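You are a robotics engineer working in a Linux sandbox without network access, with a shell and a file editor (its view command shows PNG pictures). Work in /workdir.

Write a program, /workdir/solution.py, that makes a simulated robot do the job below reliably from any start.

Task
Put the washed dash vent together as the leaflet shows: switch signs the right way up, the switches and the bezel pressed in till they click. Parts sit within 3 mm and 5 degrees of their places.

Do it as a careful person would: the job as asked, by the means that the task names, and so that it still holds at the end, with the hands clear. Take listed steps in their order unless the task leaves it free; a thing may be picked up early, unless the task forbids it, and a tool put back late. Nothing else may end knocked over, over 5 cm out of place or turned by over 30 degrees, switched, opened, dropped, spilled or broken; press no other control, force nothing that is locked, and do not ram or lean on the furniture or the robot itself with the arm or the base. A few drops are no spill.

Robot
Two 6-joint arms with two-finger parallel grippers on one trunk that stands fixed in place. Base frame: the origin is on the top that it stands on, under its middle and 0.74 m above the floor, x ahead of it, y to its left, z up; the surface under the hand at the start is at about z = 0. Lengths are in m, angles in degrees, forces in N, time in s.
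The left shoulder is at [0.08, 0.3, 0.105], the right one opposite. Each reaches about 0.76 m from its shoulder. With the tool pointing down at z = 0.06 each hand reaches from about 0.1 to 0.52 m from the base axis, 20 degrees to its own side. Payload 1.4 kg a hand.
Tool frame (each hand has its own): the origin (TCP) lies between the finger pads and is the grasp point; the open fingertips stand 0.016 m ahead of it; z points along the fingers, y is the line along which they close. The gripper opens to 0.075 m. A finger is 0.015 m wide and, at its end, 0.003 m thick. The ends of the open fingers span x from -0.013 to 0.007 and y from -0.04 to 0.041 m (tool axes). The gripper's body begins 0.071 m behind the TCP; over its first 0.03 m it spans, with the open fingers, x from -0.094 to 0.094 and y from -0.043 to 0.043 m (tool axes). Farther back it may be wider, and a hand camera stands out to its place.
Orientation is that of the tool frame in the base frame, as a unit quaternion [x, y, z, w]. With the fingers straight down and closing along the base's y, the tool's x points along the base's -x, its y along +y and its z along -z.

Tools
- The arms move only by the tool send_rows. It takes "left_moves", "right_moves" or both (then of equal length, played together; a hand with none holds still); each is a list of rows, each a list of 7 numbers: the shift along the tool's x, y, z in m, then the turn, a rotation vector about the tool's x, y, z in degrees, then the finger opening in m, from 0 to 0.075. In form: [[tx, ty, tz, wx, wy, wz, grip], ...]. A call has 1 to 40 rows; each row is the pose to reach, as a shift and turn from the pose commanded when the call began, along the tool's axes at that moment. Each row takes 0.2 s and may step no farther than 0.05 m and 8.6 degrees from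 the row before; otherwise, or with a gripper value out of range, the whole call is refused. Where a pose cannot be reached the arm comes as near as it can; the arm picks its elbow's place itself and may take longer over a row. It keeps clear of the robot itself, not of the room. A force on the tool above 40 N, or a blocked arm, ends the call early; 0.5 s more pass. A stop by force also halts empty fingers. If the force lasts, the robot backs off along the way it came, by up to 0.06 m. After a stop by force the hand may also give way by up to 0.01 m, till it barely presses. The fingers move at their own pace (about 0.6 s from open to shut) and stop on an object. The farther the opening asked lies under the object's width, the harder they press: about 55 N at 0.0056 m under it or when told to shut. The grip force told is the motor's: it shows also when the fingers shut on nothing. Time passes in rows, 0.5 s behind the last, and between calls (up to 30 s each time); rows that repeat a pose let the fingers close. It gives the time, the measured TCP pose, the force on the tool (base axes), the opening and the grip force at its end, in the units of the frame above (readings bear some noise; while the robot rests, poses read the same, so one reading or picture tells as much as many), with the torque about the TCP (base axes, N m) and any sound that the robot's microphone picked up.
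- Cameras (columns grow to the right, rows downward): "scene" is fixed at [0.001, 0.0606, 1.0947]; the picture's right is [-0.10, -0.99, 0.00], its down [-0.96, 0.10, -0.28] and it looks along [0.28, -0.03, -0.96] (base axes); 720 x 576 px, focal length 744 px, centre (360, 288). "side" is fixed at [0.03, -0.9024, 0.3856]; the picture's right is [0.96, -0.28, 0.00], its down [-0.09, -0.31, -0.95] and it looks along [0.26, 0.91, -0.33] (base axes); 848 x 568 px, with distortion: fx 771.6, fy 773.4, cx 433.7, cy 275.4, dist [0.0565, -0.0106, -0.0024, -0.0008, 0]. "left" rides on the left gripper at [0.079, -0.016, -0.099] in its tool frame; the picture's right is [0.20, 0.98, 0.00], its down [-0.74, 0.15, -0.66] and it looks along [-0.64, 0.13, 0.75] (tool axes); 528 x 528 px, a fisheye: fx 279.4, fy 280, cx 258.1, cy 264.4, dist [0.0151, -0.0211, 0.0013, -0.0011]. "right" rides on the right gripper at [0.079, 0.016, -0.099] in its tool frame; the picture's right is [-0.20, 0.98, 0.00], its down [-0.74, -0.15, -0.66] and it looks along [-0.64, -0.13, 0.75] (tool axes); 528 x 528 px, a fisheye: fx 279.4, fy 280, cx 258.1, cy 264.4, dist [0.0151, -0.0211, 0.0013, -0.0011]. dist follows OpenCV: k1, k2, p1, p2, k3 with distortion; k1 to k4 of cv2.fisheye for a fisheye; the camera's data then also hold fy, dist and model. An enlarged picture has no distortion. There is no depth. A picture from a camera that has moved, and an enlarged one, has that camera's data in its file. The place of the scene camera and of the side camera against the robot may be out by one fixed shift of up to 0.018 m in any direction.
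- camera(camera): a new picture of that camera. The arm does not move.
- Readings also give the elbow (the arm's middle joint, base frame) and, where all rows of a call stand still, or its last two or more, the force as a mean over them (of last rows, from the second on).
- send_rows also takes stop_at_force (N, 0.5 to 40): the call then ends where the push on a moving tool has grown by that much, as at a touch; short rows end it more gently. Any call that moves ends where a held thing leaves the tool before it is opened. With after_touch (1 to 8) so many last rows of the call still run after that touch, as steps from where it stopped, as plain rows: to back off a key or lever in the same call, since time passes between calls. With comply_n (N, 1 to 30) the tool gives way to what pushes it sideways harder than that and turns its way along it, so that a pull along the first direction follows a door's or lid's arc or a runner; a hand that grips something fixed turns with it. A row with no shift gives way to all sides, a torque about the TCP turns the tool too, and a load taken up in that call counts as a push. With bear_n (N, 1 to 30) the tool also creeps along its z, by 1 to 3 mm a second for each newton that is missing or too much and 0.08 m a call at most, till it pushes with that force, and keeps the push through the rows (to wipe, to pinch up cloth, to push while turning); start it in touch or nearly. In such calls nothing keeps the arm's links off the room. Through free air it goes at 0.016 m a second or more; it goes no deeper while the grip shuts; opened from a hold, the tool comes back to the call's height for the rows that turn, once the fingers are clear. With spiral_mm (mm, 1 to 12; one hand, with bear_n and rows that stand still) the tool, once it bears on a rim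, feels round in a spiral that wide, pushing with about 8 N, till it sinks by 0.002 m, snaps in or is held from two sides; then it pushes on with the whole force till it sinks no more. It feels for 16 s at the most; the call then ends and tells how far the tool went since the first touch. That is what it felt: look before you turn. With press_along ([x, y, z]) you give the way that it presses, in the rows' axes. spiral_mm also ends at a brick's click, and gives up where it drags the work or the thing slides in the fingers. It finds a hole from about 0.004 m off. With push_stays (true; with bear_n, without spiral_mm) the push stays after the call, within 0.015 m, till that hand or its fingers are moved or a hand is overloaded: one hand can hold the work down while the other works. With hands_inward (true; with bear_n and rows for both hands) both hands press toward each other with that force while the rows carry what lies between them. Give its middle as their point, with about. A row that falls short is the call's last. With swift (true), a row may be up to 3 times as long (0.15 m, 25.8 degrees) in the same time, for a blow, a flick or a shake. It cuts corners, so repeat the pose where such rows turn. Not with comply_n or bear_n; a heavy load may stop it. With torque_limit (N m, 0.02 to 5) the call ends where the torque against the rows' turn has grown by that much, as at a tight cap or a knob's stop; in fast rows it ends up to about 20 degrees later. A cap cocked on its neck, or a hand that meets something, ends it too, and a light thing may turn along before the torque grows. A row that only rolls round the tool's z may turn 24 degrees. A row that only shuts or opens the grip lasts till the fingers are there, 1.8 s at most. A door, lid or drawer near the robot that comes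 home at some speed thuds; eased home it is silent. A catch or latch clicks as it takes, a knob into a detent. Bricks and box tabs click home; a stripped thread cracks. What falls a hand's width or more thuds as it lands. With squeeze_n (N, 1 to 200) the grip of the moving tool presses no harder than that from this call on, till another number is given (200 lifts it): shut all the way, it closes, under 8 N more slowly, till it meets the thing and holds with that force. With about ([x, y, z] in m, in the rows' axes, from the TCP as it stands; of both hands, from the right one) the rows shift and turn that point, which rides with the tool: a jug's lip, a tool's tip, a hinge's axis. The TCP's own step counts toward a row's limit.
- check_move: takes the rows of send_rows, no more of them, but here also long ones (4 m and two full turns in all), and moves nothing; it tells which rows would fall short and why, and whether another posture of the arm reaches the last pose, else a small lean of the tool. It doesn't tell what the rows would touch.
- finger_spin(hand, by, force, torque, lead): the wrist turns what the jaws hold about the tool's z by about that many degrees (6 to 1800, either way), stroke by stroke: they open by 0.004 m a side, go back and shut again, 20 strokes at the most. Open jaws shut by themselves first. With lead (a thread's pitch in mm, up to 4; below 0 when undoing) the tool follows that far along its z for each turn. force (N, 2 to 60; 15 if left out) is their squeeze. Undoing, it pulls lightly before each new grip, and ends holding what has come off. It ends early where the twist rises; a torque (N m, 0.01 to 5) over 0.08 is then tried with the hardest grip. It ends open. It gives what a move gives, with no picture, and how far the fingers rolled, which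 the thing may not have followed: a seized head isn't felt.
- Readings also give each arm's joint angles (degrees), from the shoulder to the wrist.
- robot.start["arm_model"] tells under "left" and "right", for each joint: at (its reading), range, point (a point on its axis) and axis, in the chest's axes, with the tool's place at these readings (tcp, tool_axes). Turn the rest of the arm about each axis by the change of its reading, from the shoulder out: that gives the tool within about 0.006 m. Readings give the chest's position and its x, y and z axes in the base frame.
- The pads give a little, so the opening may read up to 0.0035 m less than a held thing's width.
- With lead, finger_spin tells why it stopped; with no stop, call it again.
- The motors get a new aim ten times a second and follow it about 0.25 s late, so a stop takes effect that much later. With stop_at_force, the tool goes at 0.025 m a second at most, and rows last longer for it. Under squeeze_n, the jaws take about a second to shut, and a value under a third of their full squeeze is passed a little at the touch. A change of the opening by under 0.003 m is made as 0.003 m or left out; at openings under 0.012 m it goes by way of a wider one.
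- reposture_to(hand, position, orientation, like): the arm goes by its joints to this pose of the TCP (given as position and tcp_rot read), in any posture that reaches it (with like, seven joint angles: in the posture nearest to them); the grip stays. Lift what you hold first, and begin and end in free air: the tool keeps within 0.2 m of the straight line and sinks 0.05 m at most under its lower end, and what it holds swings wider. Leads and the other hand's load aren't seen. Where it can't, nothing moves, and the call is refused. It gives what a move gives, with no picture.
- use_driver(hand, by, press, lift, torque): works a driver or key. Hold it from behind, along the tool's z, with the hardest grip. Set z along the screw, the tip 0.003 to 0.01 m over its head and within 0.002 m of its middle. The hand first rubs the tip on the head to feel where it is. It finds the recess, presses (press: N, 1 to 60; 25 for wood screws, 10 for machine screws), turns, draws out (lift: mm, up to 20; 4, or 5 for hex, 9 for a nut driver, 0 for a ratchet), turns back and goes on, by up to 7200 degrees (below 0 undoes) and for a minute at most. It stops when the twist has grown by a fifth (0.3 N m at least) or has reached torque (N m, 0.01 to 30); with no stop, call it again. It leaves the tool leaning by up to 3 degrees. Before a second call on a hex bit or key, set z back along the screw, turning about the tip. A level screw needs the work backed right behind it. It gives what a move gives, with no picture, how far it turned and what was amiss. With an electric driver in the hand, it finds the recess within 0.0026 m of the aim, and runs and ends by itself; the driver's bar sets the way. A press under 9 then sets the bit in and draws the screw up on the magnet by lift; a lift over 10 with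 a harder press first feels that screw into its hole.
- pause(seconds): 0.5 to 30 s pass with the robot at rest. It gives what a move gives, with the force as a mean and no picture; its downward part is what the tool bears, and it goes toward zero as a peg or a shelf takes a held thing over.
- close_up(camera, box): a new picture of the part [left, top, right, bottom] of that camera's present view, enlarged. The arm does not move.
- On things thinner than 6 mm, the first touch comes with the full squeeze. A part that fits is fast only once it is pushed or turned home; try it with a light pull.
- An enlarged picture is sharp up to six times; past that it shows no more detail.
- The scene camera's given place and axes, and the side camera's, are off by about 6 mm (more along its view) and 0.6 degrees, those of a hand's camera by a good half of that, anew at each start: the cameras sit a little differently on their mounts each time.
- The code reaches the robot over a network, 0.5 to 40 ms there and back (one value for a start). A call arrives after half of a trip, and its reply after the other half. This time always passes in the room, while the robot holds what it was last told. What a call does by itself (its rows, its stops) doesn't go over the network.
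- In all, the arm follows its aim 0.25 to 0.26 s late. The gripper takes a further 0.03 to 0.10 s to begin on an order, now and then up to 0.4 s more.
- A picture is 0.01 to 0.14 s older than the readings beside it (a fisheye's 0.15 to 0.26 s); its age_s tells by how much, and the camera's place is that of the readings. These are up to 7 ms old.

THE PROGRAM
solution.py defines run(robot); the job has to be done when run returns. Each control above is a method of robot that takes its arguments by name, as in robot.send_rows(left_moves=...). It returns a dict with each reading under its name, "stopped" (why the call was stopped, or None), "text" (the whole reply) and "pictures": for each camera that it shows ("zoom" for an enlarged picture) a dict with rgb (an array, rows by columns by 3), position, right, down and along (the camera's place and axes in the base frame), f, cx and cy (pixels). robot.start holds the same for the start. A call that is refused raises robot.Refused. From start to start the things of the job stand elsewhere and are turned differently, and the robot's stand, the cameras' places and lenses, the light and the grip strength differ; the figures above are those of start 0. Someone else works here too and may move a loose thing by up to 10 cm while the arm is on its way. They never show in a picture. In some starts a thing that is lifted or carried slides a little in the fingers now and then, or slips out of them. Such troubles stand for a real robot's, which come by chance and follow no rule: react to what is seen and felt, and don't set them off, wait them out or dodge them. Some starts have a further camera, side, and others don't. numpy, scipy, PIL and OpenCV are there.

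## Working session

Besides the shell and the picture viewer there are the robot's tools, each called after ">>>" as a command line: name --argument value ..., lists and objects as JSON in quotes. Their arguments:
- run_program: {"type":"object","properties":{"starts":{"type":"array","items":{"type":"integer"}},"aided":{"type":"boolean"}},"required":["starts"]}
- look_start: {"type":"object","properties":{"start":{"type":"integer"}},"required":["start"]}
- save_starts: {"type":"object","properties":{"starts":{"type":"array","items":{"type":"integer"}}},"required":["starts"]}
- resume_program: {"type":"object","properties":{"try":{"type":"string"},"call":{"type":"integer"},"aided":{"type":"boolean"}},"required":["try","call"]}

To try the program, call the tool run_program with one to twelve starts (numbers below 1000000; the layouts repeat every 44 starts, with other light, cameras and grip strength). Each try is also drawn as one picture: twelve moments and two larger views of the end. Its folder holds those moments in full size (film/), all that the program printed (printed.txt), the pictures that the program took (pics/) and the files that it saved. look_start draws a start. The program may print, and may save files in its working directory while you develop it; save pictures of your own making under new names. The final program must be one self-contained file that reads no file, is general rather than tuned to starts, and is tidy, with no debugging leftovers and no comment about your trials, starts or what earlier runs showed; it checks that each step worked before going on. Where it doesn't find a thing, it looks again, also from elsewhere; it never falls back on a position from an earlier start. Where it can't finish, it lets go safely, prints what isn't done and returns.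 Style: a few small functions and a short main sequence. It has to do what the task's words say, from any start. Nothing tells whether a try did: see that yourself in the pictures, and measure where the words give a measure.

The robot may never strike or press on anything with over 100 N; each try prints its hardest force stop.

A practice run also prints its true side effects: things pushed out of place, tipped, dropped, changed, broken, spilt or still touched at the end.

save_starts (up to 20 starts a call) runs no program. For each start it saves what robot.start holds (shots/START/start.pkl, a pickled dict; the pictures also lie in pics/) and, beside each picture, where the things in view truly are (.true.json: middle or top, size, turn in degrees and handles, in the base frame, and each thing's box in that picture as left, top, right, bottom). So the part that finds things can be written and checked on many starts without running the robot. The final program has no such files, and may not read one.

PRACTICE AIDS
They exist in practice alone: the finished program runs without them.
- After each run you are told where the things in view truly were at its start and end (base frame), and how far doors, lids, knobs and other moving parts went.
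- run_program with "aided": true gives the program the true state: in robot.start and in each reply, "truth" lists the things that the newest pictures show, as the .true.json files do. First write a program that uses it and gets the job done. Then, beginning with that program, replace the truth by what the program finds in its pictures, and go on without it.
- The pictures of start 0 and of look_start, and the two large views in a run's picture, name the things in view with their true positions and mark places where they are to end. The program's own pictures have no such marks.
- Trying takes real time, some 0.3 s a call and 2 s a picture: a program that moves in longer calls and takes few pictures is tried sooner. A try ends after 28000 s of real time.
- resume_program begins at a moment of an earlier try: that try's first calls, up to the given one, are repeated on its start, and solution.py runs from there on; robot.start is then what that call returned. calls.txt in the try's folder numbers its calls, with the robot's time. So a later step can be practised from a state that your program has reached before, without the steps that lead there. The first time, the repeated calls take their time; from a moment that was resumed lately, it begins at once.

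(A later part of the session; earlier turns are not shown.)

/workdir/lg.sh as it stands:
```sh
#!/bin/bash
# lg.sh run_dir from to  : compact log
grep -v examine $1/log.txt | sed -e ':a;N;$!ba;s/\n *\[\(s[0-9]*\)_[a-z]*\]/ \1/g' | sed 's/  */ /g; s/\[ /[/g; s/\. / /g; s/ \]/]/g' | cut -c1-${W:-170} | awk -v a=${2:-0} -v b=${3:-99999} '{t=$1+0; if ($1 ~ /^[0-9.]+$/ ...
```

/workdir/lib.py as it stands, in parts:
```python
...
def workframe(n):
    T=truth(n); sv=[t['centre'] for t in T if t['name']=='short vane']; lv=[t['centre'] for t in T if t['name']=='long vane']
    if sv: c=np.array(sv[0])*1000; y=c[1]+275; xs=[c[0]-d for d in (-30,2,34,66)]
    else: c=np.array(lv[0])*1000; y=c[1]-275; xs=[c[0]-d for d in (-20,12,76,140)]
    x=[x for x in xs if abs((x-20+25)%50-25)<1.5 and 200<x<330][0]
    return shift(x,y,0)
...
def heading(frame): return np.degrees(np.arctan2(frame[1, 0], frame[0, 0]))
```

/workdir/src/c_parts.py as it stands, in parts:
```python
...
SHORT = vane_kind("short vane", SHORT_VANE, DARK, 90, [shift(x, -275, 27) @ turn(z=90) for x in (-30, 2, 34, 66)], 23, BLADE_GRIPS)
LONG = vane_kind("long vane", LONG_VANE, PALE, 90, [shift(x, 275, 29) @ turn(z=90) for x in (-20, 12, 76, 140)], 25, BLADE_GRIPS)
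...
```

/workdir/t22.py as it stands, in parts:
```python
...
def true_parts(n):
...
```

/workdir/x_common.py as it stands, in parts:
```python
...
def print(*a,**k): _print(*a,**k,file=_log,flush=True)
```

```bash
cd /workdir && cat src/j_bench.py src/k_skills.py src/l_main.py
```

```text
# ---------------------------------------------------------------- the bench

LOOKOUTS = [(-90, 90), (110, 90), (0, 380), (250, 300), (-170, 200), (0, 0)]     # where each hand looks, on its own side


class Bench:
    """The robot, and what it knows of the things on the table."""

    def __init__(self, robot):
        self.scene, self.arms, self.parts = SceneCamera(robot), [Arm(robot, side) for side in ("left", "right")], []
        self.base, self.leaflet = self.scene.base(), self.scene.leaflet()
        for arm in self.arms:
            arm.base = self.base

    def other(self, arm):
        return self.arms[arm is self.arms[0]]

    def lying(self, without=None):
        """The parts that no hand holds."""
        return [part for part in self.parts if part not in (without, *(arm.load for arm in self.arms))]

    def ground(self, without=None):
        fixed = [(SURROUNDS, np.eye(4)), (TRUNK, self.base), (LEAFLET_STAND, self.leaflet)]
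        return Ground(fixed + [(part.shape, part.frame) for part in self.lying(without)])

    def go(self, arm, joints):
        if arm.chain.room(joints) < 1:
            raise Setback(f"the {arm.side} arm can't reach there")
        arm.travel(route(arm, self.other(arm), self.ground(), joints))

    def park(self, arm):
        if np.abs(arm.joints - PARKED).max() > 5:
            self.go(arm, PARKED)

    def visit(self, arm, tool):
        """Takes a hand to a pose, with the other arm out of its way, and finds where it truly is."""
        self.park(self.other(arm))
        self.go(arm, arm.solve(tool))
        if not arm.mounted:
            arm.find_mount()
        self.locate(arm)

    def overlook(self, arm, x, y):
        """Takes a hand to where its camera has a good view of a place on the table."""
        tools = np.array([shift(x, y) @ yaw @ turn(y=180 - tilt) @ shift(-40, 0, -170) for yaw in EVERY_WAY for tilt in (0, 15, 30)])
        ground, joints = self.ground(), arm.solve(tools)
        clear = np.minimum(ground.clearance(place(tools, bulk(arm)), 40) - 30, arm_clear(arm, ground, joints)) > 0
        costs = np.where(clear, strain(arm, joints) + 5 * tools[:, 2, 2] + abs(joints[:, 5]) / 300, np.inf)
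        if np.isinf(costs.min()):
            raise Setback(f"the {arm.side} hand can't look there")
        self.visit(arm, tools[costs.argmin()])

    def locate(self, arm):
        """Corrects an arm's errors from where its camera sees the housing and the racks."""
        picture, expected, hiding = arm.look(), inv(arm.eye()), self.hiding(arm)
        doubt = 4 * arm.doubt_at(np.eye(4)) + spread(1, 1, 1, 0.05, 0.05, 0.05)
        fit = search_edges(picture, FIXTURES, [expected], 12, doubt, hiding, 2, 2)
        if fit.support < 0.72 and len(picture.edges_of(FIXTURES, expected, hiding)[0]) > 300:
            guesses = [turn(*turned) @ expected for turned in itertools.product((-4, 0, 4), (-4, 0, 4), range(-9, 10, 3))]
            wider = search_edges(picture, FIXTURES, guesses, 30, spread(30, 30, 20, 6, 6, 6), hiding, 2, 8)
            note("  locate wider %.2f %.2f" % (fit.support, wider.support))
            if wider.support > max(fit.support + 0.1, 0.7):
                fit, arm.doubt = wider, arm.doubt + FIRST_DOUBT / 4
        before = arm.tool()
        if fit.support > 0.62 and fit.least > 0.4 and fit.count > 60:
            arm.learn(fit)
        note("  locate", arm.side, "%.2f %.2f" % (fit.support, fit.least), fit.count, gap(before, arm.tool()))

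    def hiding(self, arm, without=None):
        """The things that may hide something from a hand's camera, with their poses in its frame."""
        near = [part for part in self.lying(without) if norm(part.frame[:2, 3] - arm.tool()[:2, 3]) < 130]
        held = [(arm.load.shape, inv(arm.hold["pose"] @ arm.mount))] if arm.load not in (None, without) else []
        other = self.other(arm)
        return [(part.shape, inv(arm.eye()) @ part.frame) for part in near] + held + [
            (hand_shape(round(other.opening)), inv(arm.eye()) @ other.tool())]

    def calibrate(self, arm):
        """Finds a hand's camera on its hand, and the arm's errors over the housing."""
        arm.grip = 40
        for x, y in ((0, 160), (-20, 0)):
            self.overlook(arm, x, arm.sign * y)

    def search(self, camera, wanted):
        """Looks through a camera for the parts that are still missing."""
        bodies = [box(100, 294, (0, TOP)), box(50, 336, (0, 27)), place(self.leaflet @ LEANING, LEAFLET.corners)]
        bodies += [place(self.base, solid.corners) for solid in TRUNK.solids[1:]]
        bodies += [middle + box(*[1.4 * size] * 3) for arm in self.arms if arm is not camera for middle, size in zip(arm.balls(arm.joints), BALLS)]
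        overview = Overview(camera, bodies)
        for kind in KINDS:
            if count := wanted.count(kind) - sum(part.kind is kind and not part.seated for part in self.parts):
                self.parts += overview.find(kind, count, self.lying())
        note("survey", [(part.kind.name[:4], *part.frame[:3, 3].round().astype(int).tolist(), round(float(part.score), 2)) for part in self.lying() if not part.seated])

    def survey(self, wanted):
        """Finds the loose parts anew. If the first that is wanted doesn't show, the hands go and look."""
        self.parts = [part for part in self.parts if part.seated or part not in self.lying()]
        for arm in self.arms:
            self.park(arm)
        self.search(self.scene, wanted)
        for (x, y), arm in itertools.product(LOOKOUTS, self.arms):
            if self.loose(wanted[0]):
                return
            with contextlib.suppress(Setback):
                self.overlook(arm, x, arm.sign * y)
                self.search(arm, wanted)

    def loose(self, kind):
        return [part for part in self.parts if part.kind is kind and not part.seated]

# ---------------------------------------------------------------- taking and putting

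def around(points, margin):
    """The corners of a box that holds these points with a margin."""
    return box(*zip(points.min(axis=0) - margin, points.max(axis=0) + margin))


def sight(bench, arm, part, off):
    """Finds a part again with a hand's camera. It may lie that many mm from where it was seen."""
    picture, back = arm.look(around(place(part.frame, part.shape.corners), off + 5)), inv(arm.eye())
    hiding = bench.hiding(arm, part) + [(HOUSING if abs(part.frame[:2, 3] / (50, 147)).max() < 1 else FIXTURES, back)]
    reach, axes = off * picture.focal[0] / norm((back @ part.frame)[:3, 3]), pose(axes=part.frame[:3, :3])
    aloft = part not in bench.lying()
    doubt = told_in(axes, spread(off, off, off if aloft else 2.5, 5, 5, off)) + 4 * arm.doubt_at(part.frame)
    guesses = [back @ part.frame @ inv(axes) @ turn(z=yaw * off) @ axes for yaw in (0, -0.6, 0.6)]
    fit = search_edges(picture, part.shape, guesses, reach, doubt, hiding)
    if off > 5 and not aloft and fit.support < 0.7:
        middle = place(part.frame, part.shape.corners.mean(axis=0))
        other = search_edges(picture, part.shape, back @ lying_at(part.kind, middle), reach, spread(5, 5, 5, 8, 8, 8), hiding, tries=6)
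        note("  sight any %.2f %.2f" % (other.support, other.least))
        fit = other if other.support + other.least > fit.support + fit.least + 0.25 else fit
    note("  sight", part.kind.name, "%.2f %.2f" % (fit.support, fit.least), fit.count, told_in and np.r_[(inv(back) @ fit.frame - part.frame)[:3, 3], gap(part.frame, inv(back) @ fit.frame)[3:]])
    snap("sight", picture, [(part.shape, fit.frame)], hiding)
    if fit.support < 0.35:
        raise Setback(f"the {part.kind.name} is not where it was")
    part.frame = inv(back) @ fit.frame


def check_hold(arm, picture=None):
    """Finds how a part lies in the fingers."""
    shape, in_tool = arm.load.shape, inv(arm.hold["pose"])
    picture = picture or arm.look(around(place(arm.tool() @ in_tool, shape.corners), 8))
    doubt, back = told_in(shift(z=-PINCH) @ in_tool, spread(2, 0.6, 2, 2, 5, 1.5)), inv(arm.mount)
    fit = search_edges(picture, shape, [back @ in_tool], 9, doubt, tries=2)
    if fit.support < 0.65:
        guesses = [back @ shift(z=PINCH) @ turn(y=slid) @ shift(z=-PINCH) @ in_tool for slid in range(-42, 43, 6)]
        slid = search_edges(picture, shape, guesses, 45, 4 * doubt)
        note("  hold wider %.2f %.2f" % (slid.support, slid.least))
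        fit = slid if slid.support > fit.support + 0.1 else fit
    note("  hold %.2f %.2f" % (fit.support, fit.least), fit.count, gap(inv(in_tool @ inv(in_tool) @ shift(z=PINCH)) @ np.eye(4), inv(shift(z=PINCH)) @ arm.mount @ fit.frame @ inv(in_tool) @ np.eye(4)) if 0 else gap(np.eye(4), shift(z=-PINCH) @ arm.mount @ fit.frame @ inv(in_tool) @ shift(z=PINCH)), "opening %.1f" % arm.opening)
    snap("hold", picture, [(shape, fit.frame)])
    if fit.support > 0.35:
        arm.hold["pose"] = inv(arm.mount @ fit.frame)


def stance(bench, arm, part, frame, grip):
    """The tool's pose for a part at a pose, and how high above that the way is free."""
    costs, tools, lifts = stances(arm, bench.ground(part), part.shape, frame[None], np.array([grip]))
    if np.isinf(costs[0]):
        raise Setback(f"the {arm.side} hand has no room at the {part.kind.name}")
    return tools[0], lifts[0]


def close_on(arm, part, grip):
    arm.set_grip(0)
    note("  closed %.1f of %.1f" % (arm.opening, grip["width"]))
    if not max(grip["width"] - 4, 1.2) < arm.opening < grip["width"] + 2.5:
        arm.set_grip(grip["width"] + 2 * SLACK)
        raise Setback(f"the {arm.side} hand missed the {part.kind.name}")
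    slid = gap(grip["pose"], inv(part.frame) @ arm.tool()) * (1, 0, 1, 0, 1, 0)
    arm.load, arm.hold = part, grip.copy()
    arm.hold["pose"] = grip["pose"] @ twist(slid)


def let_go(arm, slack=SLACK):
    part, arm.load = arm.load, None
    part.frame = arm.tool() @ inv(arm.hold["pose"])
    arm.set_grip(arm.hold["width"] + 2 * slack)


def rise(arm, height):
    start = arm.tool()
    arm.glide(shift(z=min(height, 18)) @ start)
    if height > 20:
        arm.glide(shift(z=height) @ start, 20)


def pick(bench, arm, part, grip):
    note("pick", part.kind.name, arm.side, part.frame[:3, 3], "width", grip["width"], "tool z", (part.frame @ grip["pose"])[:3, 2] * 10)
    arm.grip = grip["width"] + 2 * SLACK
    tool, lift = stance(bench, arm, part, part.frame, grip)
    bench.visit(arm, shift(z=lift) @ tool)
    sight(bench, arm, part, 12)
    tool, lift = stance(bench, arm, part, part.frame, grip)
    above = place(part.frame, part.shape.corners)[:, 2].max() + 8 - place(tool, (0, 0, 16))[2]
    arm.reach(shift(z=min(above, lift)) @ tool, 12)
    sight(bench, arm, part, 4)
    tool, lift = stance(bench, arm, part, part.frame, grip)
    arm.reach(tool)
    close_on(arm, part, grip)
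    rise(arm, lift)
    check_hold(arm)


def put_down(bench, arm, frame):
    note("put down", arm.load.kind.name, frame[:3, 3])
    part = arm.load
    lift = stance(bench, arm, part, frame, arm.hold)[1]
    bench.visit(arm, shift(z=lift) @ frame @ arm.hold["pose"])
    check_hold(arm)
    tool = stance(bench, arm, part, frame, arm.hold)[0]
    arm.reach(shift(z=12) @ tool, 12)
    arm.glide(shift(z=-2.5) @ tool, 4)
    let_go(arm)
    part.frame = frame
    rise(arm, lift)


def hand_over(bench, giver, frame, grip):
    note("hand over", giver.load.kind.name, "from", giver.side)
    part, taker = giver.load, bench.other(giver)
    bench.visit(giver, frame @ giver.hold["pose"])
    check_hold(giver)
    part.frame, taker.grip = giver.tool() @ inv(giver.hold["pose"]), grip["width"] + 2 * SLACK
    bench.go(taker, taker.solve(part.frame @ grip["pose"] @ shift(z=-90)))
    bench.locate(taker)
    for off, behind in ((16, 25), (4, 0)):
        sight(bench, taker, part, off)
        taker.reach(part.frame @ grip["pose"] @ shift(z=-behind), 10 if behind else 6)
    close_on(taker, part, grip)
    let_go(giver)
    giver.glide(giver.tool() @ shift(z=-20))
    giver.glide(giver.tool() @ shift(z=-70), 15)
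    bench.park(giver)
    check_hold(taker)


# ---------------------------------------------------------------- seating

def aim_at(bench, arm, goal):
    """Looks at the held part and the housing together; tells how far the part is from a pose."""
    corners = place(np.array([goal, arm.tool() @ inv(arm.hold["pose"])]), arm.load.shape.corners).reshape(-1, 3)
    picture = arm.look(around(np.vstack([corners, goal[:3, 3] + box(70, 70, 0)]), 8))
    check_hold(arm, picture)
    fit = fit_edges(picture, HOUSING, inv(arm.eye()), 4 * arm.doubt_at(np.eye(4)) + spread(0.5, 0.5, 0.5, 0.05, 0.05, 0.05),
                    bench.hiding(arm), (12, 6, 3, 2))
    before = arm.tool()
    if fit.support > 0.5:
        arm.learn(fit)
    note("  aim %.2f" % fit.support, fit.count, "learnt", gap(before, arm.tool()), "off", gap(goal, arm.tool() @ inv(arm.hold["pose"])))
    snap("aim", picture, [(HOUSING, fit.frame)], bench.hiding(arm))
    return gap(goal, arm.tool() @ inv(arm.hold["pose"]))


def offer(bench, arm, mouth, height):
    """Lowers the held part into the mouth of its place; lifts and tries again where it lands on the rim."""
    for _ in range(5):
        arm.reach(shift(z=height) @ mouth @ arm.hold["pose"], 12)
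        arm.settle(shift(z=height) @ mouth @ arm.hold["pose"])
        aim_at(bench, arm, mouth)
        arm.glide(mouth @ arm.hold["pose"], 4)
        off = aim_at(bench, arm, mouth)
        if off[2] < 4 and norm(off[:2]) < 3.5:
            return off
    raise Setback(f"the {arm.load.kind.name} doesn't go in")


def depth_of(bench, arm, part, seat):
    """Looks for a part in or over its seat, and tells how far from the seat it is."""
    picture, back = arm.look(around(place(seat, part.shape.corners), 16)), inv(arm.eye())
    hiding = bench.hiding(arm, part)
    housing = fit_edges(picture, HOUSING, back, 4 * arm.doubt_at(np.eye(4)) + spread(0.5, 0.5, 0.5, 0.05, 0.05, 0.05),
                        hiding + [(part.shape, back @ seat)], (12, 6, 3, 2))
    back = housing.frame if housing.support > 0.5 else back
    fits = [fit_edges(picture, part.shape, back @ shift(z=up) @ seat, spread(0.7, 0.7, 2, 3, 2, 1), hiding + [(HOUSING, back)], (6, 3, 2))
            for up in np.linspace(0, part.kind.travel, int(part.kind.travel / 4) + 2)]
    fit = max(fits, key=lambda fit: fit.support)
    part.frame = inv(back) @ fit.frame
    note("  depth house %.2f" % housing.support, " ".join("%.2f" % one.support for one in fits), "->", gap(seat, part.frame), fit.count)
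    snap("depth", picture, [(part.shape, fit.frame)], hiding + [(HOUSING, back)], keep=(back, seat, part.kind.name))
    return gap(seat, part.frame)


def drop_in(bench, arm, seat, mouth):
    """Lets a vane go over its slots and nudges it till it drops."""
    part = arm.load
    offer(bench, arm, mouth, 20)
    let_go(arm, 4)
    start = arm.tool()
    for reach in (7, 9):
        if depth_of(bench, arm, part, seat)[2] < part.kind.travel / 2:
            break
        for side in (1, -1, 0):
            arm.glide(start @ shift(y=side * reach), 2)


def fit_in(bench, arm, seat, mouth):
    part = arm.load
    note("seat", part.kind.name, arm.side, mouth[:3, 3], "tool z", (mouth @ arm.hold["pose"])[:3, 2] * 10)
    lift = stance(bench, arm, part, mouth, arm.hold)[1]
    bench.visit(arm, shift(z=lift) @ mouth @ arm.hold["pose"])
    aim_at(bench, arm, mouth)
    drop_in(bench, arm, seat, mouth)
    rise(arm, 35)
    off = depth_of(bench, arm, part, seat)
    part.seated = True

# ---------------------------------------------------------------- the job

ACROSS = turn(z=90)
JOB = [*((SHORT, shift(0, y, 42.8)) for y in (86, 48, -48, -86)),
       *((SLIDER, shift(0, y, 64) @ ACROSS) for y in (67, -67)),
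       *((LONG, shift(x, y, 64) @ ACROSS) for y in (67, -67) for x in (23, -23)),
       *((THUMBWHEEL, shift(0, y, 62)) for y in (131, -131)),
       (HAZARD_SWITCH, shift(27, 0, 80)), (DEMISTER_SWITCH, shift(0, 0, 80)), (LOCK_SWITCH, shift(-27, 0, 80)),
       (FRONT, shift(z=76))]


def next_step(bench, part, mouth):
    ground, grips = bench.ground(part), part.kind.grips
    if part in bench.lying():
        starts = efforts(bench.arms, ground, part.shape, part.frame[None], grips)[:, 0]
    else:
        holder = next(arm for arm in bench.arms if arm.load is part)
        grips = np.append(grips, holder.hold)
        starts = np.full((2, len(grips)), np.inf)
        starts[bench.arms.index(holder), -1] = 0
    return plan(bench.arms, ground, part, grips, starts, mouth @ part.kind.twins)


def install(bench, part, seat):
    """Takes a part to its seat, by as many changes of grip as it needs."""
    for _ in range(8):
        step = next_step(bench, part, shift(z=part.kind.travel) @ seat)
        if step.arm.load is not part:
            pick(bench, step.arm, part, step.grip)
        elif step.action == "table":
            put_down(bench, step.arm, step.frame)
        elif step.action == "hand":
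            hand_over(bench, step.arm, step.frame, step.next_grip)
        else:
            return fit_in(bench, step.arm, shift(z=-part.kind.travel) @ step.frame, step.frame)
    raise Setback(f"the {part.kind.name} doesn't get to its place")
```

```bash
cd /workdir && cat x_dev.py x_r1.py x_sv.py lib.py t22.py t27.py sn.py; ls runs | tail -20
```

```text
import os, time, pickle, sys
np.set_printoptions(precision=1, suppress=True, linewidth=200)
_log=open('log.txt','w'); _clock=[0.0]; _t0=time.time()
def note(*a): print('%6.1f'%_clock[0],*a,file=_log,flush=True)
_read=Arm.read
def _read2(self,reply):
    _read(self,reply); _clock[0]=reply.get('clock',_clock[0])
Arm.read=_read2
ALL=[SHORT]*4+[SLIDER]*2+[LONG]*4+[THUMBWHEEL]*2+[HAZARD_SWITCH,DEMISTER_SWITCH,LOCK_SWITCH,FRONT]
sys.stderr=_log
def _draw(pic, items, others=()):
    im=np.clip(255*(pic.rgb[:,:,::-1]/255.)**0.7,0,255).astype(np.uint8).copy()
    for k,(shape,frame) in enumerate(items):
        for u in pic.edges_of(shape,frame,others,most=400)[1]:
            cv2.circle(im,(int(round(u[0]*16)),int(round(u[1]*16))),10,[(0,255,0),(255,0,255)][k%2],-1,cv2.LINE_AA,4)
    return im
_snaps=[0]
def snap(name,pic,items,others=(),keep=None):
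    _snaps[0]+=1; tag='s%03d_%s'%(_snaps[0],name); print('         [%s]'%tag,file=_log,flush=True)
    cv2.imwrite(tag+'.jpg',_draw(pic,items,others))
    if keep is not None: pickle.dump((pic.rgb,pic.focal,pic.centre,pic.blocked,keep),open(tag+'.pkl','wb'))
import traceback
def run(robot):
    b=Bench(robot)
    for a in b.arms: b.calibrate(a)
    job=JOB[:10]
    b.survey([k for k,s in JOB])
    try:
        for kind,seat in job:
            install(b,b.loose(kind)[0],seat); note('real %.0f'%(time.time()-_t0))
    except Exception: traceback.print_exc()
def run(robot):
    b=Bench(robot)
    for a in b.arms: b.park(a)
    b.survey(ALL); note('real %.0f'%(time.time()-_t0))
    pickle.dump([(p.kind.name,p.frame,p.score) for p in b.parts],open('parts.pkl','wb'))
    for a in b.arms: b.calibrate(a); note(a.mounted,a.mount[:3,3],np.sqrt(np.diag(a.doubt_at(shift(z=80)))))
    for k in (0,1):
        b.parts=[]; a=b.arms[k]; b.overlook(a,-90 if k else 110,a.sign*90); b.search(a,ALL)
import glob, json, os, pickle, sys, time
for _f in sorted(glob.glob('/workdir/src/*.py')):
    exec(compile(open(_f).read(), _f, 'exec'))
from mont import mont
np.set_printoptions(precision=2, suppress=True, linewidth=170)
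def loadpic(path):
    c=json.load(open(path.replace('.png','.json')))
    c['rgb']=cv2.imread(path)[:,:,::-1].copy(); return Picture(c)
def draw(pic, items, others=(), scale=1, gain=1.0, crop=None):
    im=cv2.resize(np.clip(pic.rgb[:,:,::-1]*float(gain),0,255).astype(np.uint8),None,fx=scale,fy=scale,interpolation=cv2.INTER_CUBIC)
    cols=[(0,255,0),(255,0,255),(0,255,255),(255,255,0),(0,0,255)]
    for k,(shape,frame) in enumerate(items):
        seen,px,n=pic.edges_of(shape,frame,others,most=3000)
        for u in (px+0.5)*scale-0.5:
            cv2.circle(im,(int(round(u[0]*16)),int(round(u[1]*16))),8,cols[k%5],-1,cv2.LINE_AA,4)
    if crop: im=im[int(crop[1]*scale):int(crop[3]*scale),int(crop[0]*scale):int(crop[2]*scale)]
    return im
def calib(make, par, free, views, spread=(30,30,30,5,5,5), rounds=3, verbose=True):
    """views: list of [picture, frame, others]; make(par)->Shape. Optimises poses and the free parameters."""
    from scipy.spatial import cKDTree
    par=dict(par)
    for rd in range(rounds):
        shape=make(par); shapes=[make({**par,k:par[k]+0.05}) for k in free]
        H=np.eye(len(free))*1e-2; b=np.zeros(len(free)); sup=[]
        for v in views:
            pic,frame,others=v
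            f=fit_edges(pic,shape,frame,np.diag(np.square(spread)*1.),others,(4,2,2)); v[1]=frame=f.frame; sup.append(f.support)
            seen,px,n=pic.edges_of(shape,frame,others,most=3000)
            off,st=pic.crossings(px,n,4); w0=(2.0 if rd<rounds-2 else 1.0)
            vo=st*np.exp(-.5*(off/w0)**2); be=np.arange(len(vo)),vo.argmax(1); w=vo[be]; e=off[be]
            P=shape.points[seen]
            Jp=np.array([((pic.project(place(frame@twist(0.01*s),P))-px)*n).sum(1) for s in np.eye(6)]).T/0.01
            Jg=[]
            for s2 in shapes:
                feat=lambda s,i=slice(None): np.c_[s.points[i],3*np.abs(s.along[i]),3*(s.one[i]+s.two[i])]
                _,j=cKDTree(feat(s2)).query(feat(shape,seen))
                d=s2.points[j]-P; d-=(d*s2.along[j]).sum(1)[:,None]*s2.along[j]
                d[norm(d,axis=1)>0.2]=0
                Jg.append(((pic.project(place(frame,P+d))-px)*n).sum(1)/0.05)
            Jg=np.array(Jg).T
            A=Jp.T@(Jp*w[:,None])+np.diag(1/np.square(spread)); B=Jp.T@(Jg*w[:,None])
            H+=Jg.T@(Jg*w[:,None])-B.T@np.linalg.solve(A,B); b+=Jg.T@(w*e)-B.T@np.linalg.solve(A,Jp.T@(w*e))
        d=np.linalg.solve(H,b)
        for k,x in zip(free,d): par[k]+=x
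    if verbose:
        print('support',np.round(sup,2)); print(', '.join('%s=%.2f(%.2f)'%(k,par[k],s) for k,s in zip(free,np.sqrt(np.diag(inv(H))))))
    return par
def plot(series, w=420, h=260, title=''):
    """series: list of (x,y) arrays"""
    im=np.full((h,w,3),255,np.uint8); X=np.concatenate([np.ravel(s[0]) for s in series]); Y=np.concatenate([np.ravel(s[1]) for s in series])
    x0,x1,y0,y1=X.min(),X.max()+1e-9,Y.min(),Y.max()+1e-9; cols=[(200,0,0),(0,0,220),(0,150,0),(150,0,150),(0,150,200),(100,100,100)]
    f=lambda x,y:(int(35+(x-x0)/(x1-x0)*(w-45)),int(h-20-(y-y0)/(y1-y0)*(h-40)))
    for t in np.linspace(0,1,5):
        cv2.line(im,f(x0,y0+t*(y1-y0)),f(x1,y0+t*(y1-y0)),(220,220,220)); cv2.putText(im,'%.2f'%(y0+t*(y1-y0)),(0,f(x0,y0+t*(y1-y0))[1]),0,0.33,(0,0,0))
        cv2.line(im,f(x0+t*(x1-x0),y0),f(x0+t*(x1-x0),y1),(220,220,220)); cv2.putText(im,'%.2f'%(x0+t*(x1-x0)),(f(x0+t*(x1-x0),y0)[0]-20,h-5),0,0.33,(0,0,0))
    for k,(x,y) in enumerate(series):
        p=[f(a,b) for a,b in zip(x,y)]; cv2.polylines(im,[np.array(p)],False,cols[k%6],1,cv2.LINE_AA)
        for u in p: cv2.circle(im,u,2,cols[k%6],-1)
    cv2.putText(im,title,(60,12),0,0.4,(0,0,0)); return im
def truth(n):
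    T={}
    for f in sorted(glob.glob(f'/workdir/shots/{n}/pics/*.true.json')):
        for t in json.load(open(f))['things']: T[(t['name'],tuple(t.get('centre',())))]=t
    return list(T.values())
def workframe(n):
    T=truth(n); sv=[t['centre'] for t in T if t['name']=='short vane']; lv=[t['centre'] for t in T if t['name']=='long vane']
    if sv: c=np.array(sv[0])*1000; y=c[1]+275; xs=[c[0]-d for d in (-30,2,34,66)]
    else: c=np.array(lv[0])*1000; y=c[1]-275; xs=[c[0]-d for d in (-20,12,76,140)]
    x=[x for x in xs if abs((x-20+25)%50-25)<1.5 and 200<x<330][0]
    return shift(x,y,0)
def rect(pic,F,a,b,res=0.2,gain=1.5,grid=10):
    """picture on the plane z=0 of frame F (in camera frame); a,b ranges along x,y"""
    A,B=np.meshgrid(np.arange(*a,res),np.arange(*b,res)); u=pic.project(place(F,np.dstack([A,B,0*A]))).astype(np.float32)
    im=np.clip(cv2.remap(pic.rgb[:,:,::-1].copy(),u[...,0],u[...,1],cv2.INTER_CUBIC)*gain,0,255).astype(np.uint8); o=im.copy()
    for t in range(-400,400,grid):
        k=int(round((t-a[0])/res))
        if 0<=k<im.shape[1]: o[:,k]=(0,0,255) if t==0 else (255,150,0); cv2.putText(im,str(t),(k-12,28),0,.35,(0,160,0))
        k=int(round((t-b[0])/res))
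        if 0<=k<im.shape[0]: o[k]=(0,0,255) if t==0 else (255,150,0); cv2.putText(im,str(t),(0,k),0,.35,(0,160,0))
    return cv2.addWeighted(im,0.7,o,0.3,0)
def find_work(pic):
    guesses=[inv(pic.pose)@shift(x,y,0) for x in (220,300) for y in range(-200,201,80)]
    return search_edges(pic,FIXTURES,guesses,0.065*pic.focal[0],spread(100,100,15,1,1,3),scale=2,tries=6)
def loose(n): return [t for t in truth(n) if 'centre' in t and t['name'] not in('short vane','long vane','vent bezel')]
def note(*a): pass
NAMED={'short vane':SHORT,'long vane':LONG,'slider vane':SLIDER,'vent thumbwheel':THUMBWHEEL,'hazard switch':HAZARD_SWITCH,'demister switch':DEMISTER_SWITCH,'lock switch':LOCK_SWITCH,'vent bezel':FRONT}
class Fake:
    def __init__(s,n): s.start=pickle.load(open(f'/workdir/shots/{n}/start.pkl','rb'))

def heading(frame): return np.degrees(np.arctan2(frame[1, 0], frame[0, 0]))
from lib import *
import lib
def true_parts(n):
    W=workframe(n); out=[]
    for t in truth(n):
        if 'centre' not in t or t['name'] not in NAMED: continue
        k=NAMED[t['name']]; c=place(inv(W),np.array(t['centre'])*1000); tilt=t['tilt']
        yaw=t['yaw']+(90 if 'switch' in k.name or k is FRONT else 0)
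        if k is THUMBWHEEL and tilt not in(62,): tilt=0
        T=turn(z=yaw)@turn(x=tilt if tilt<90 or k is not SLIDER else 83); cs=k.shape.corners; mid=(cs.max(0)+cs.min(0))/2
        F=shift(*c)@T@shift(*-mid); low=place(F,cs)[:,2].min()
        if low<1.5: F=shift(z=-low)@F
        out.append(Part(k,F))
    return out
def leaflet(n):
    p=Picture(Fake(n).start['pictures']['scene']); F=find_work(p).frame
    f=search_edges(p,LEAFLET,[F@shift(260,y,2)@turn(z=a)@turn(y=-60) for y in (-30,90) for a in range(-16,17,4)],60,spread(50,80,50,10,5,10),scale=2,tries=6)
    P=inv(F)@f.frame; return shift(*P[:2,3])@turn(z=heading(P))
def seats(k):
    if k is SHORT: return [shift(0,y,80) for y in (86,48,-48,-86)]
    if k is SLIDER: return [shift(0,y,80)@turn(z=90) for y in (67,-67)]
    if k is LONG: return [shift(x,y,80)@turn(z=90) for y in (67,-67) for x in (23,-23)]
    if k is THUMBWHEEL: return [shift(0,y,66) for y in (131,-131)]
    if k is FRONT: return [shift(z=76)]
    return [shift({HAZARD_SWITCH:27,DEMISTER_SWITCH:0,LOCK_SWITCH:-27}[k],0,84)]
if __name__=='__main__':
  for n in map(int,sys.argv[1:]):
    r=Fake(n); arms=[Arm(r,s) for s in ('left','right')]; W=workframe(n)
    for a in arms: a.base=inv(W); a.joints=PARKED.copy(); a.aim=PARKED.copy()
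    parts=true_parts(n); fixed=[(SURROUNDS,np.eye(4)),(TRUNK,inv(W)),(LEAFLET_STAND,leaflet(n))]
    out='%2d '%n; t0=time.time()
    for k in (SHORT,SLIDER,LONG,THUMBWHEEL,HAZARD_SWITCH,DEMISTER_SWITCH,LOCK_SWITCH,FRONT):
        for part,seat in zip([p for p in parts if p.kind is k],seats(k)):
            g=Ground(fixed+[(p.shape,p.frame) for p in parts if p is not part]); s=k.name[:2]+':'; holder=None
            try:
                for it in range(6):
                    if holder is None: starts=efforts(arms,g,k.shape,part.frame[None],k.grips)[:,0]
                    st=plan(arms,g,part,k.grips,starts,seat@k.twins)
                    if holder is None:
                        c,T,l=stances(st.arm,g,k.shape,part.frame[None],np.array([st.grip])); s+='%s%.0f'%(st.arm.side[0].upper(),c[0])
                        st.arm.grip=st.arm.opening=st.grip['width']+12
                        q=st.arm.solve(shift(z=l[0])@T[0]); route(st.arm,arms[1-arms.index(st.arm)],Ground(fixed+[(p.shape,p.frame) for p in parts]),q)
                    if st.action=='seat': s+='>%.0f'%stances(st.arm,g,k.shape,st.frame[None],np.array([st.grip]))[0][0]; break
                    if st.action=='table': s+='t'; part.frame=st.frame; holder=None
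                    else:
                        s+='h'; holder=1-arms.index(st.arm); starts=np.full((2,len(k.grips)),np.inf); starts[holder,[i for i,x in enumerate(k.grips) if x==st.next_grip][0]]=0
            except Setback as e: s+='!!'+str(e)[:22]
            part.frame=shift(z=-37 if k is SHORT else -12 if 'vane' in k.name else -4)@seat; out+=s+' '
    print(out,'%.0fs'%(time.time()-t0),flush=True)
from t22 import *
for d in sys.argv[1:]:
    n=int(d.split('start')[1]); got=pickle.load(open(d+'/parts.pkl','rb')); s='%2d '%n; used=set()
    for p in true_parts(n):
        mid=(p.shape.corners.max(0)+p.shape.corners.min(0))/2
        c=[(norm(place(F,mid)-place(p.frame,mid)),i) for i,(nm,F,sc) in enumerate(got) if nm==p.kind.name]
        if not c or min(c)[0]>15: s+=' MISSING:'+p.kind.name; continue
        e,i=min(c); used.add(i); s+=' %s %.0f/%.2f'%(p.kind.name[:2],e,got[i][2])
    print(s,[('FALSE',g[0],g[1][:3,3].round(),g[2]) for i,g in enumerate(got) if i not in used])
import sys,glob
from mont import mont
d=sys.argv[1]; fs=[glob.glob('%s/s%03d_*.jpg'%(d,int(k)))[0] for k in sys.argv[2:]]
mont(fs,'v/a.png',min(4,len(fs)),0.85 if len(fs)>3 else 1,[f.split('/')[-1] for f in fs])
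014_start0
015_start12
015_start14
015_start16
015_start19
015_start2
015_start20
015_start21
015_start30
015_start31
015_start8
016_start0
016_start12
016_start31
016_start8
017_start12
017_start31
017_start8
018_start1
018_start12
```

View /workdir/start0/pics/000_scene.png

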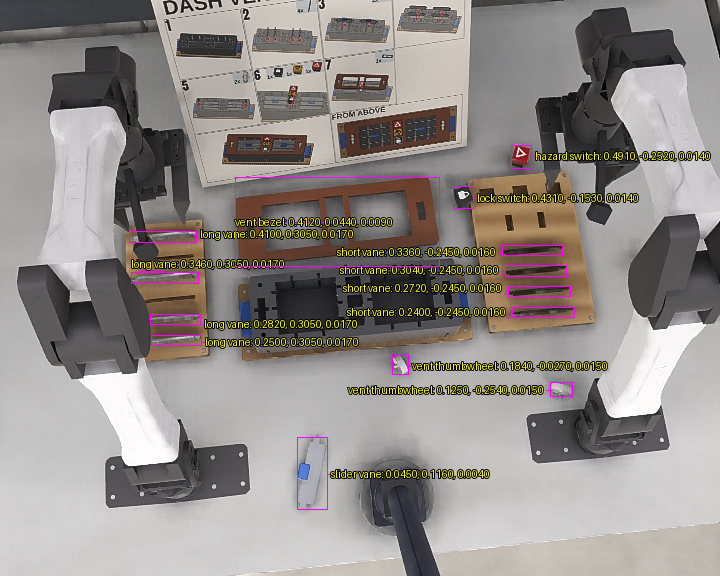

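```bash
cd /workdir && ./lg.sh runs/018_start1 100 | head -90; tail -5 runs/018_start1/log.txt; ls runs/018_start1 | head -20; cat runs/018_start1/printed.txt | tail
```

```text
 100.5 reach [1.1 0.5 -2.4 -0.1 0.1 -0.2]
 101.5 reach [1.1 0.9 -0.5 -0.1 -0.1 -0.2]
 107.7 hold 0.67 0.65 230 [-0.2 0.1 -0.4 -0.1 -0.6 -0.1] opening 2.9 s017
 107.7 aim 0.92 500 learnt [1.3 0.7 -0.1 -0.1 0 -0.2] off [-1.6 -1 19.1 -0.1 -0.5 0.5] s018
 109.5 hold wider 0.59 0.58
 109.5 hold 0.59 0.58 230 [-0.2 -0 -0 0.2 -0.4 -0.1] opening 2.9 s019
 109.5 aim 0.88 500 learnt [-0.1 0.2 -0 -0 -0 -0] off [1.1 1.2 0.3 -0 -0.9 -0.3] s020
 110.6 depth house 0.87 0.53 0.56 0.37 0.36 0.32 0.31 0.36 0.37 0.36 0.32 0.29 -> [0 0.9 3.9 -0.5 -0.2 0.1] 382 s021
 113.2 depth house 0.92 0.61 0.61 0.60 0.44 0.44 0.40 0.43 0.44 0.45 0.43 0.40 -> [0 0.8 4.1 -0.4 -0.1 0] 443 s022
 113.2 real 114
 113.2 pick short vane right [34 -275 27.] width 4.0 tool z [0 1.7 -9.8]
 117.3 locate right 0.90 0.86 500 [-0.8 0.4 -1.3 0 -0 -0.1]
 117.3 sight any 0.65 0.63
 117.3 sight short vane 0.67 0.63 398 [-0.6 0.2 1.4 1.3 -0.2 -0] s023
 119.3 reach [-0.1 1.3 1.7 -0.1 -0.2 0.2]
 120.2 reach [-0.1 2.5 1.9 -0.4 -0.2 0.1]
 121.1 reach [-0.5 2.6 1.8 -0.4 -0.2 0.1]
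 121.1 sight short vane 0.77 0.64 424 [-1.1 -0 0 -0.3 0.3 0.2] s024
 122.7 reach [-0.1 2.2 1 -0.2 0.1 0.3]
 123.6 reach [-0.7 2.1 0.4 -0.3 0.1 0.2]
 124.5 reach [-1.2 -0.6 0.1 0.4 -0.1 0.2]
 125.4 closed 2.9 of 4.0
 128.1 hold 0.68 0.58 222 [-0.3 0.9 0.6 0.2 -0.7 -0.8] opening 2.9 s025
 128.1 seat short vane right [0 -48 80.8] tool z [1.6 0 -9.9]
 132.3 locate right 0.89 0.87 500 [-0 0.6 -0.4 -0 -0 0.1]
 132.3 hold 0.70 0.68 221 [0.1 0 -0.6 -0.1 -0.6 0] opening 2.9 s026
 132.3 aim 0.90 500 learnt [0.1 0 -0 0 0 -0] off [3.4 -1.3 30.5 -0.8 0.7 -0.2] s027
 133.6 reach [2.4 0.7 -1.2 -0.2 -0.1 0.5]
 134.5 reach [2 -0.3 -0 0.1 0 0.2]
 135.4 reach [1.4 0.1 -0.7 -0.1 -0.1 0.3]
 138.5 hold 0.65 0.64 221 [0.1 0 -0.3 0.1 -0 -0.1] opening 2.9 s028
 138.5 aim 0.93 500 learnt [1.4 0.9 -0.1 -0.1 0.1 -0.2] off [2.6 -1.1 20.7 -0 -0 0.2] s029
 140.5 hold wider 0.55 0.53
 140.5 hold 0.56 0.55 221 [0.3 -0 0.2 0.2 0.8 -0.1] opening 2.9 s030
 140.5 aim 0.92 500 learnt [0.2 0.4 0.1 0 -0 -0.1] off [-0.5 -0.9 -0.8 0.3 -0.9 -0] s031
 141.6 depth house 0.89 0.57 0.58 0.57 0.42 0.28 0.36 0.36 0.36 0.36 0.35 0.32 -> [0 -0.7 3.6 0.3 -0.1 0] 372 s032
 144.3 depth house 0.94 0.67 0.67 0.66 0.47 0.47 0.45 0.42 0.43 0.43 0.43 0.40 -> [0.2 -0.6 3.7 0.2 -0 0] 445 s033
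 144.3 real 146
 144.3 pick short vane right [66 -275 27.] width 4.0 tool z [0 1.7 -9.8]
 148.3 locate right 0.91 0.90 500 [-0.9 0.2 -1.4 0 -0.1 -0.1]
 148.3 sight any 0.67 0.14
 148.3 sight short vane 0.56 0.55 425 [-0.5 0.2 1.4 -0.9 0.1 -0.1] s034
 150.1 reach [-1.3 -0.7 2 0 -0.1 0.2]
 151.1 reach [-0.7 0.9 1.5 -0.3 -0.1 0.3]
 151.1 sight short vane 0.71 0.64 424 [-0.6 0.5 0.1 -0.1 -0.8 0.2] s035
 152.6 reach [-0.5 1.7 3.2 -0.3 0.1 0]
 153.5 reach [-1.1 0.6 0.5 -0.4 0.1 0.2]
 154.4 closed 2.9 of 4.0
 157.1 hold 0.75 0.55 227 [0.1 0.8 0.7 -0 1.4 -0.6] opening 2.9 s036
 157.1 seat short vane right [0 -86 80.8] tool z [2 -0 -9.8]
 161.6 locate right 0.90 0.88 500 [0.3 1 -0.5 -0.1 -0.1 -0]
 161.6 hold 0.73 0.65 226 [0 0 -0.4 -0 -0.4 -0.1] opening 2.9 s037
 161.6 aim 0.93 500 learnt [0.1 0 0 0 -0 0] off [-0.4 0 29.3 0.7 -0.3 -0.1] s038
 162.8 reach [-0.8 0.2 1.4 -0.1 0.2 0.3]
 169.0 hold 0.69 0.68 223 [-0 0.1 -0.6 0.1 -0.8 -0.1] opening 2.9 s039
 169.0 aim 0.91 500 learnt [0.8 0.6 0.2 -0 0.1 -0.1] off [-0.9 0.8 20.9 0 -0.7 0.1] s040
 171.0 hold wider 0.64 0.63
 171.0 hold 0.64 0.63 222 [-0.2 0 -0.3 0.1 -0.9 0] opening 2.9 s041
 171.0 aim 0.89 488 learnt [-0.4 -0.3 0.4 0.1 -0 0] off [-0.4 -0.7 0.3 -0.2 -1.2 -0.2] s042
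 172.3 depth house 0.87 0.57 0.59 0.60 0.41 0.37 0.36 0.41 0.41 0.39 0.39 0.38 -> [-0 1 6.8 -0.3 -0.2 -0] 350 s043
 174.9 depth house 0.94 0.67 0.67 0.67 0.65 0.49 0.47 0.39 0.40 0.45 0.44 0.40 -> [-0 0.5 4 -0.1 0.1 -0.1] 444 s044
 174.9 real 176
 174.9 plan slider vane cost 7.2 first 2.1
 174.9 pick slider vane left [229.3 262.7 4.4] width 25.0 tool z [2.4 -0.3 -9.7]
 193.1 locate left 0.96 0.89 144 [1 -0.4 0.1 -0 0 0.1]
 193.1 sight any 0.60 0.59
 193.1 sight slider vane 0.60 0.58 500 [-0.6 0.2 -0.1 2.5 -0.1 -0.7] s045
 195.6 reach [0.1 -0.2 -0.7 -0.1 -0.1 0.1]
 195.6 sight slider vane 0.60 0.56 500 [-0.4 0.6 1.1 0 0.3 -0.4] s046
 197.2 reach [0.6 -0.1 0 -0.4 0.1 0.4]
 198.2 closed 24.0 of 25.0
 200.7 hold wider 0.54 0.52
 200.7 hold 0.51 0.49 500 [-0.2 0.2 -0 1.6 0.3 -0.9] opening 24.0 s047
 200.7 plan slider vane cost 5.2 first 0.0
 200.7 hand over slider vane from left
 205.8 locate left 0.94 0.93 500 [-2.1 -0.6 -0.7 0.2 -0.3 0.2]
 205.8 hold wider 0.57 0.56
 205.8 hold 0.53 0.52 500 [0.3 0.2 -0.1 2.1 0 -0.5] opening 24.0 s048
 213.6 locate right 0.88 0.85 500 [-2 4.5 -0.4 -0.7 -0.2 -0]
 213.6 sight slider vane 0.59 0.58 494 [-4 -2.5 1.7 -3.7 1.3 0.8] s049
 216.0 reach [4.1 -2.2 0.9 0 0.6 -0.1]
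 216.9 reach [2.8 -2.6 1 0.2 0.3 -0.1]
 217.8 reach [3.5 -2.3 1 0.2 0.2 -0.2]
 217.8 sight slider vane 0.61 0.60 500 [1.9 0.3 -2.3 -0.1 -1.4 0] s050
 219.8 reach [3 -3.2 1 0.5 0.3 -0.1]
 220.7 reach [2 -3.3 1.7 0.4 0.2 -0]
 221.6 reach [2.3 -2.2 0.6 0.2 0.2 -0]
 222.5 closed 7.2 of 8.0
 233.8 hold 0.73 0.65 301 [0.4 0.8 0.3 -0 -0.2 -0.2] opening 7.2 s051
 233.8 seat slider vane right [0 67 81.] tool z [0 3.4 -9.4]
    close_on(arm, part, grip)
    ~~~~~~~~^^^^^^^^^^^^^^^^^
  File "solution.py", line 1337, in close_on
    raise Setback(f"the {arm.side} hand missed the {part.kind.name}")
<run_path>.Setback: the left hand missed the slider vane
calls.txt
film
film.png
log.txt
pics
printed.txt
s001_sight.jpg
s002_sight.jpg
s003_hold.jpg
s004_hold.jpg
s005_aim.jpg
s006_hold.jpg
s007_aim.jpg
s008_hold.jpg
s009_aim.jpg
s010_depth.jpg
s010_depth.pkl
s011_depth.jpg
s011_depth.pkl
s012_sight.jpg
```

```bash
cd /workdir && python3 - <<'E'
from t22 import *
for n in range(34):
    s='%2d W%s '%(n,workframe(n)[:2,3].round())
    for p in true_parts(n):
        if p.kind in (SHORT,LONG): 
            home=min(norm((p.frame[:3,3]-h[:3,3])[:2]) for h in p.kind.homes)
            if home<3: continue
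        home=min([norm((p.frame[:3,3]-h[:3,3])[:2]) for h in p.kind.homes]+[99])
        s+=' %s%s'%(p.kind.name[:2],'H' if home<3 else '(%d,%d,t%d,y%d)'%(*p.frame[:2,3],np.degrees(np.arccos(p.frame[2,2])),heading(p.frame)))
    print(s)
E
```

```text
 0 W[270.  30.]  sl(-222,94,t83,y163) sl(232,329,t83,y-80) th(-86,-57,t0,y-65) th(-145,-284,t0,y-21) ha(221,-282,t0,y-111) de(32,-447,t0,y131) lo(161,-183,t0,y-81) be(142,14,t0,y1)<stdin>:9: RuntimeWarning: invalid value encountered in arccos
Traceback (most recent call last):
  File "<stdin>", line 9, in <module>
ValueError: cannot convert float NaN to integer
```

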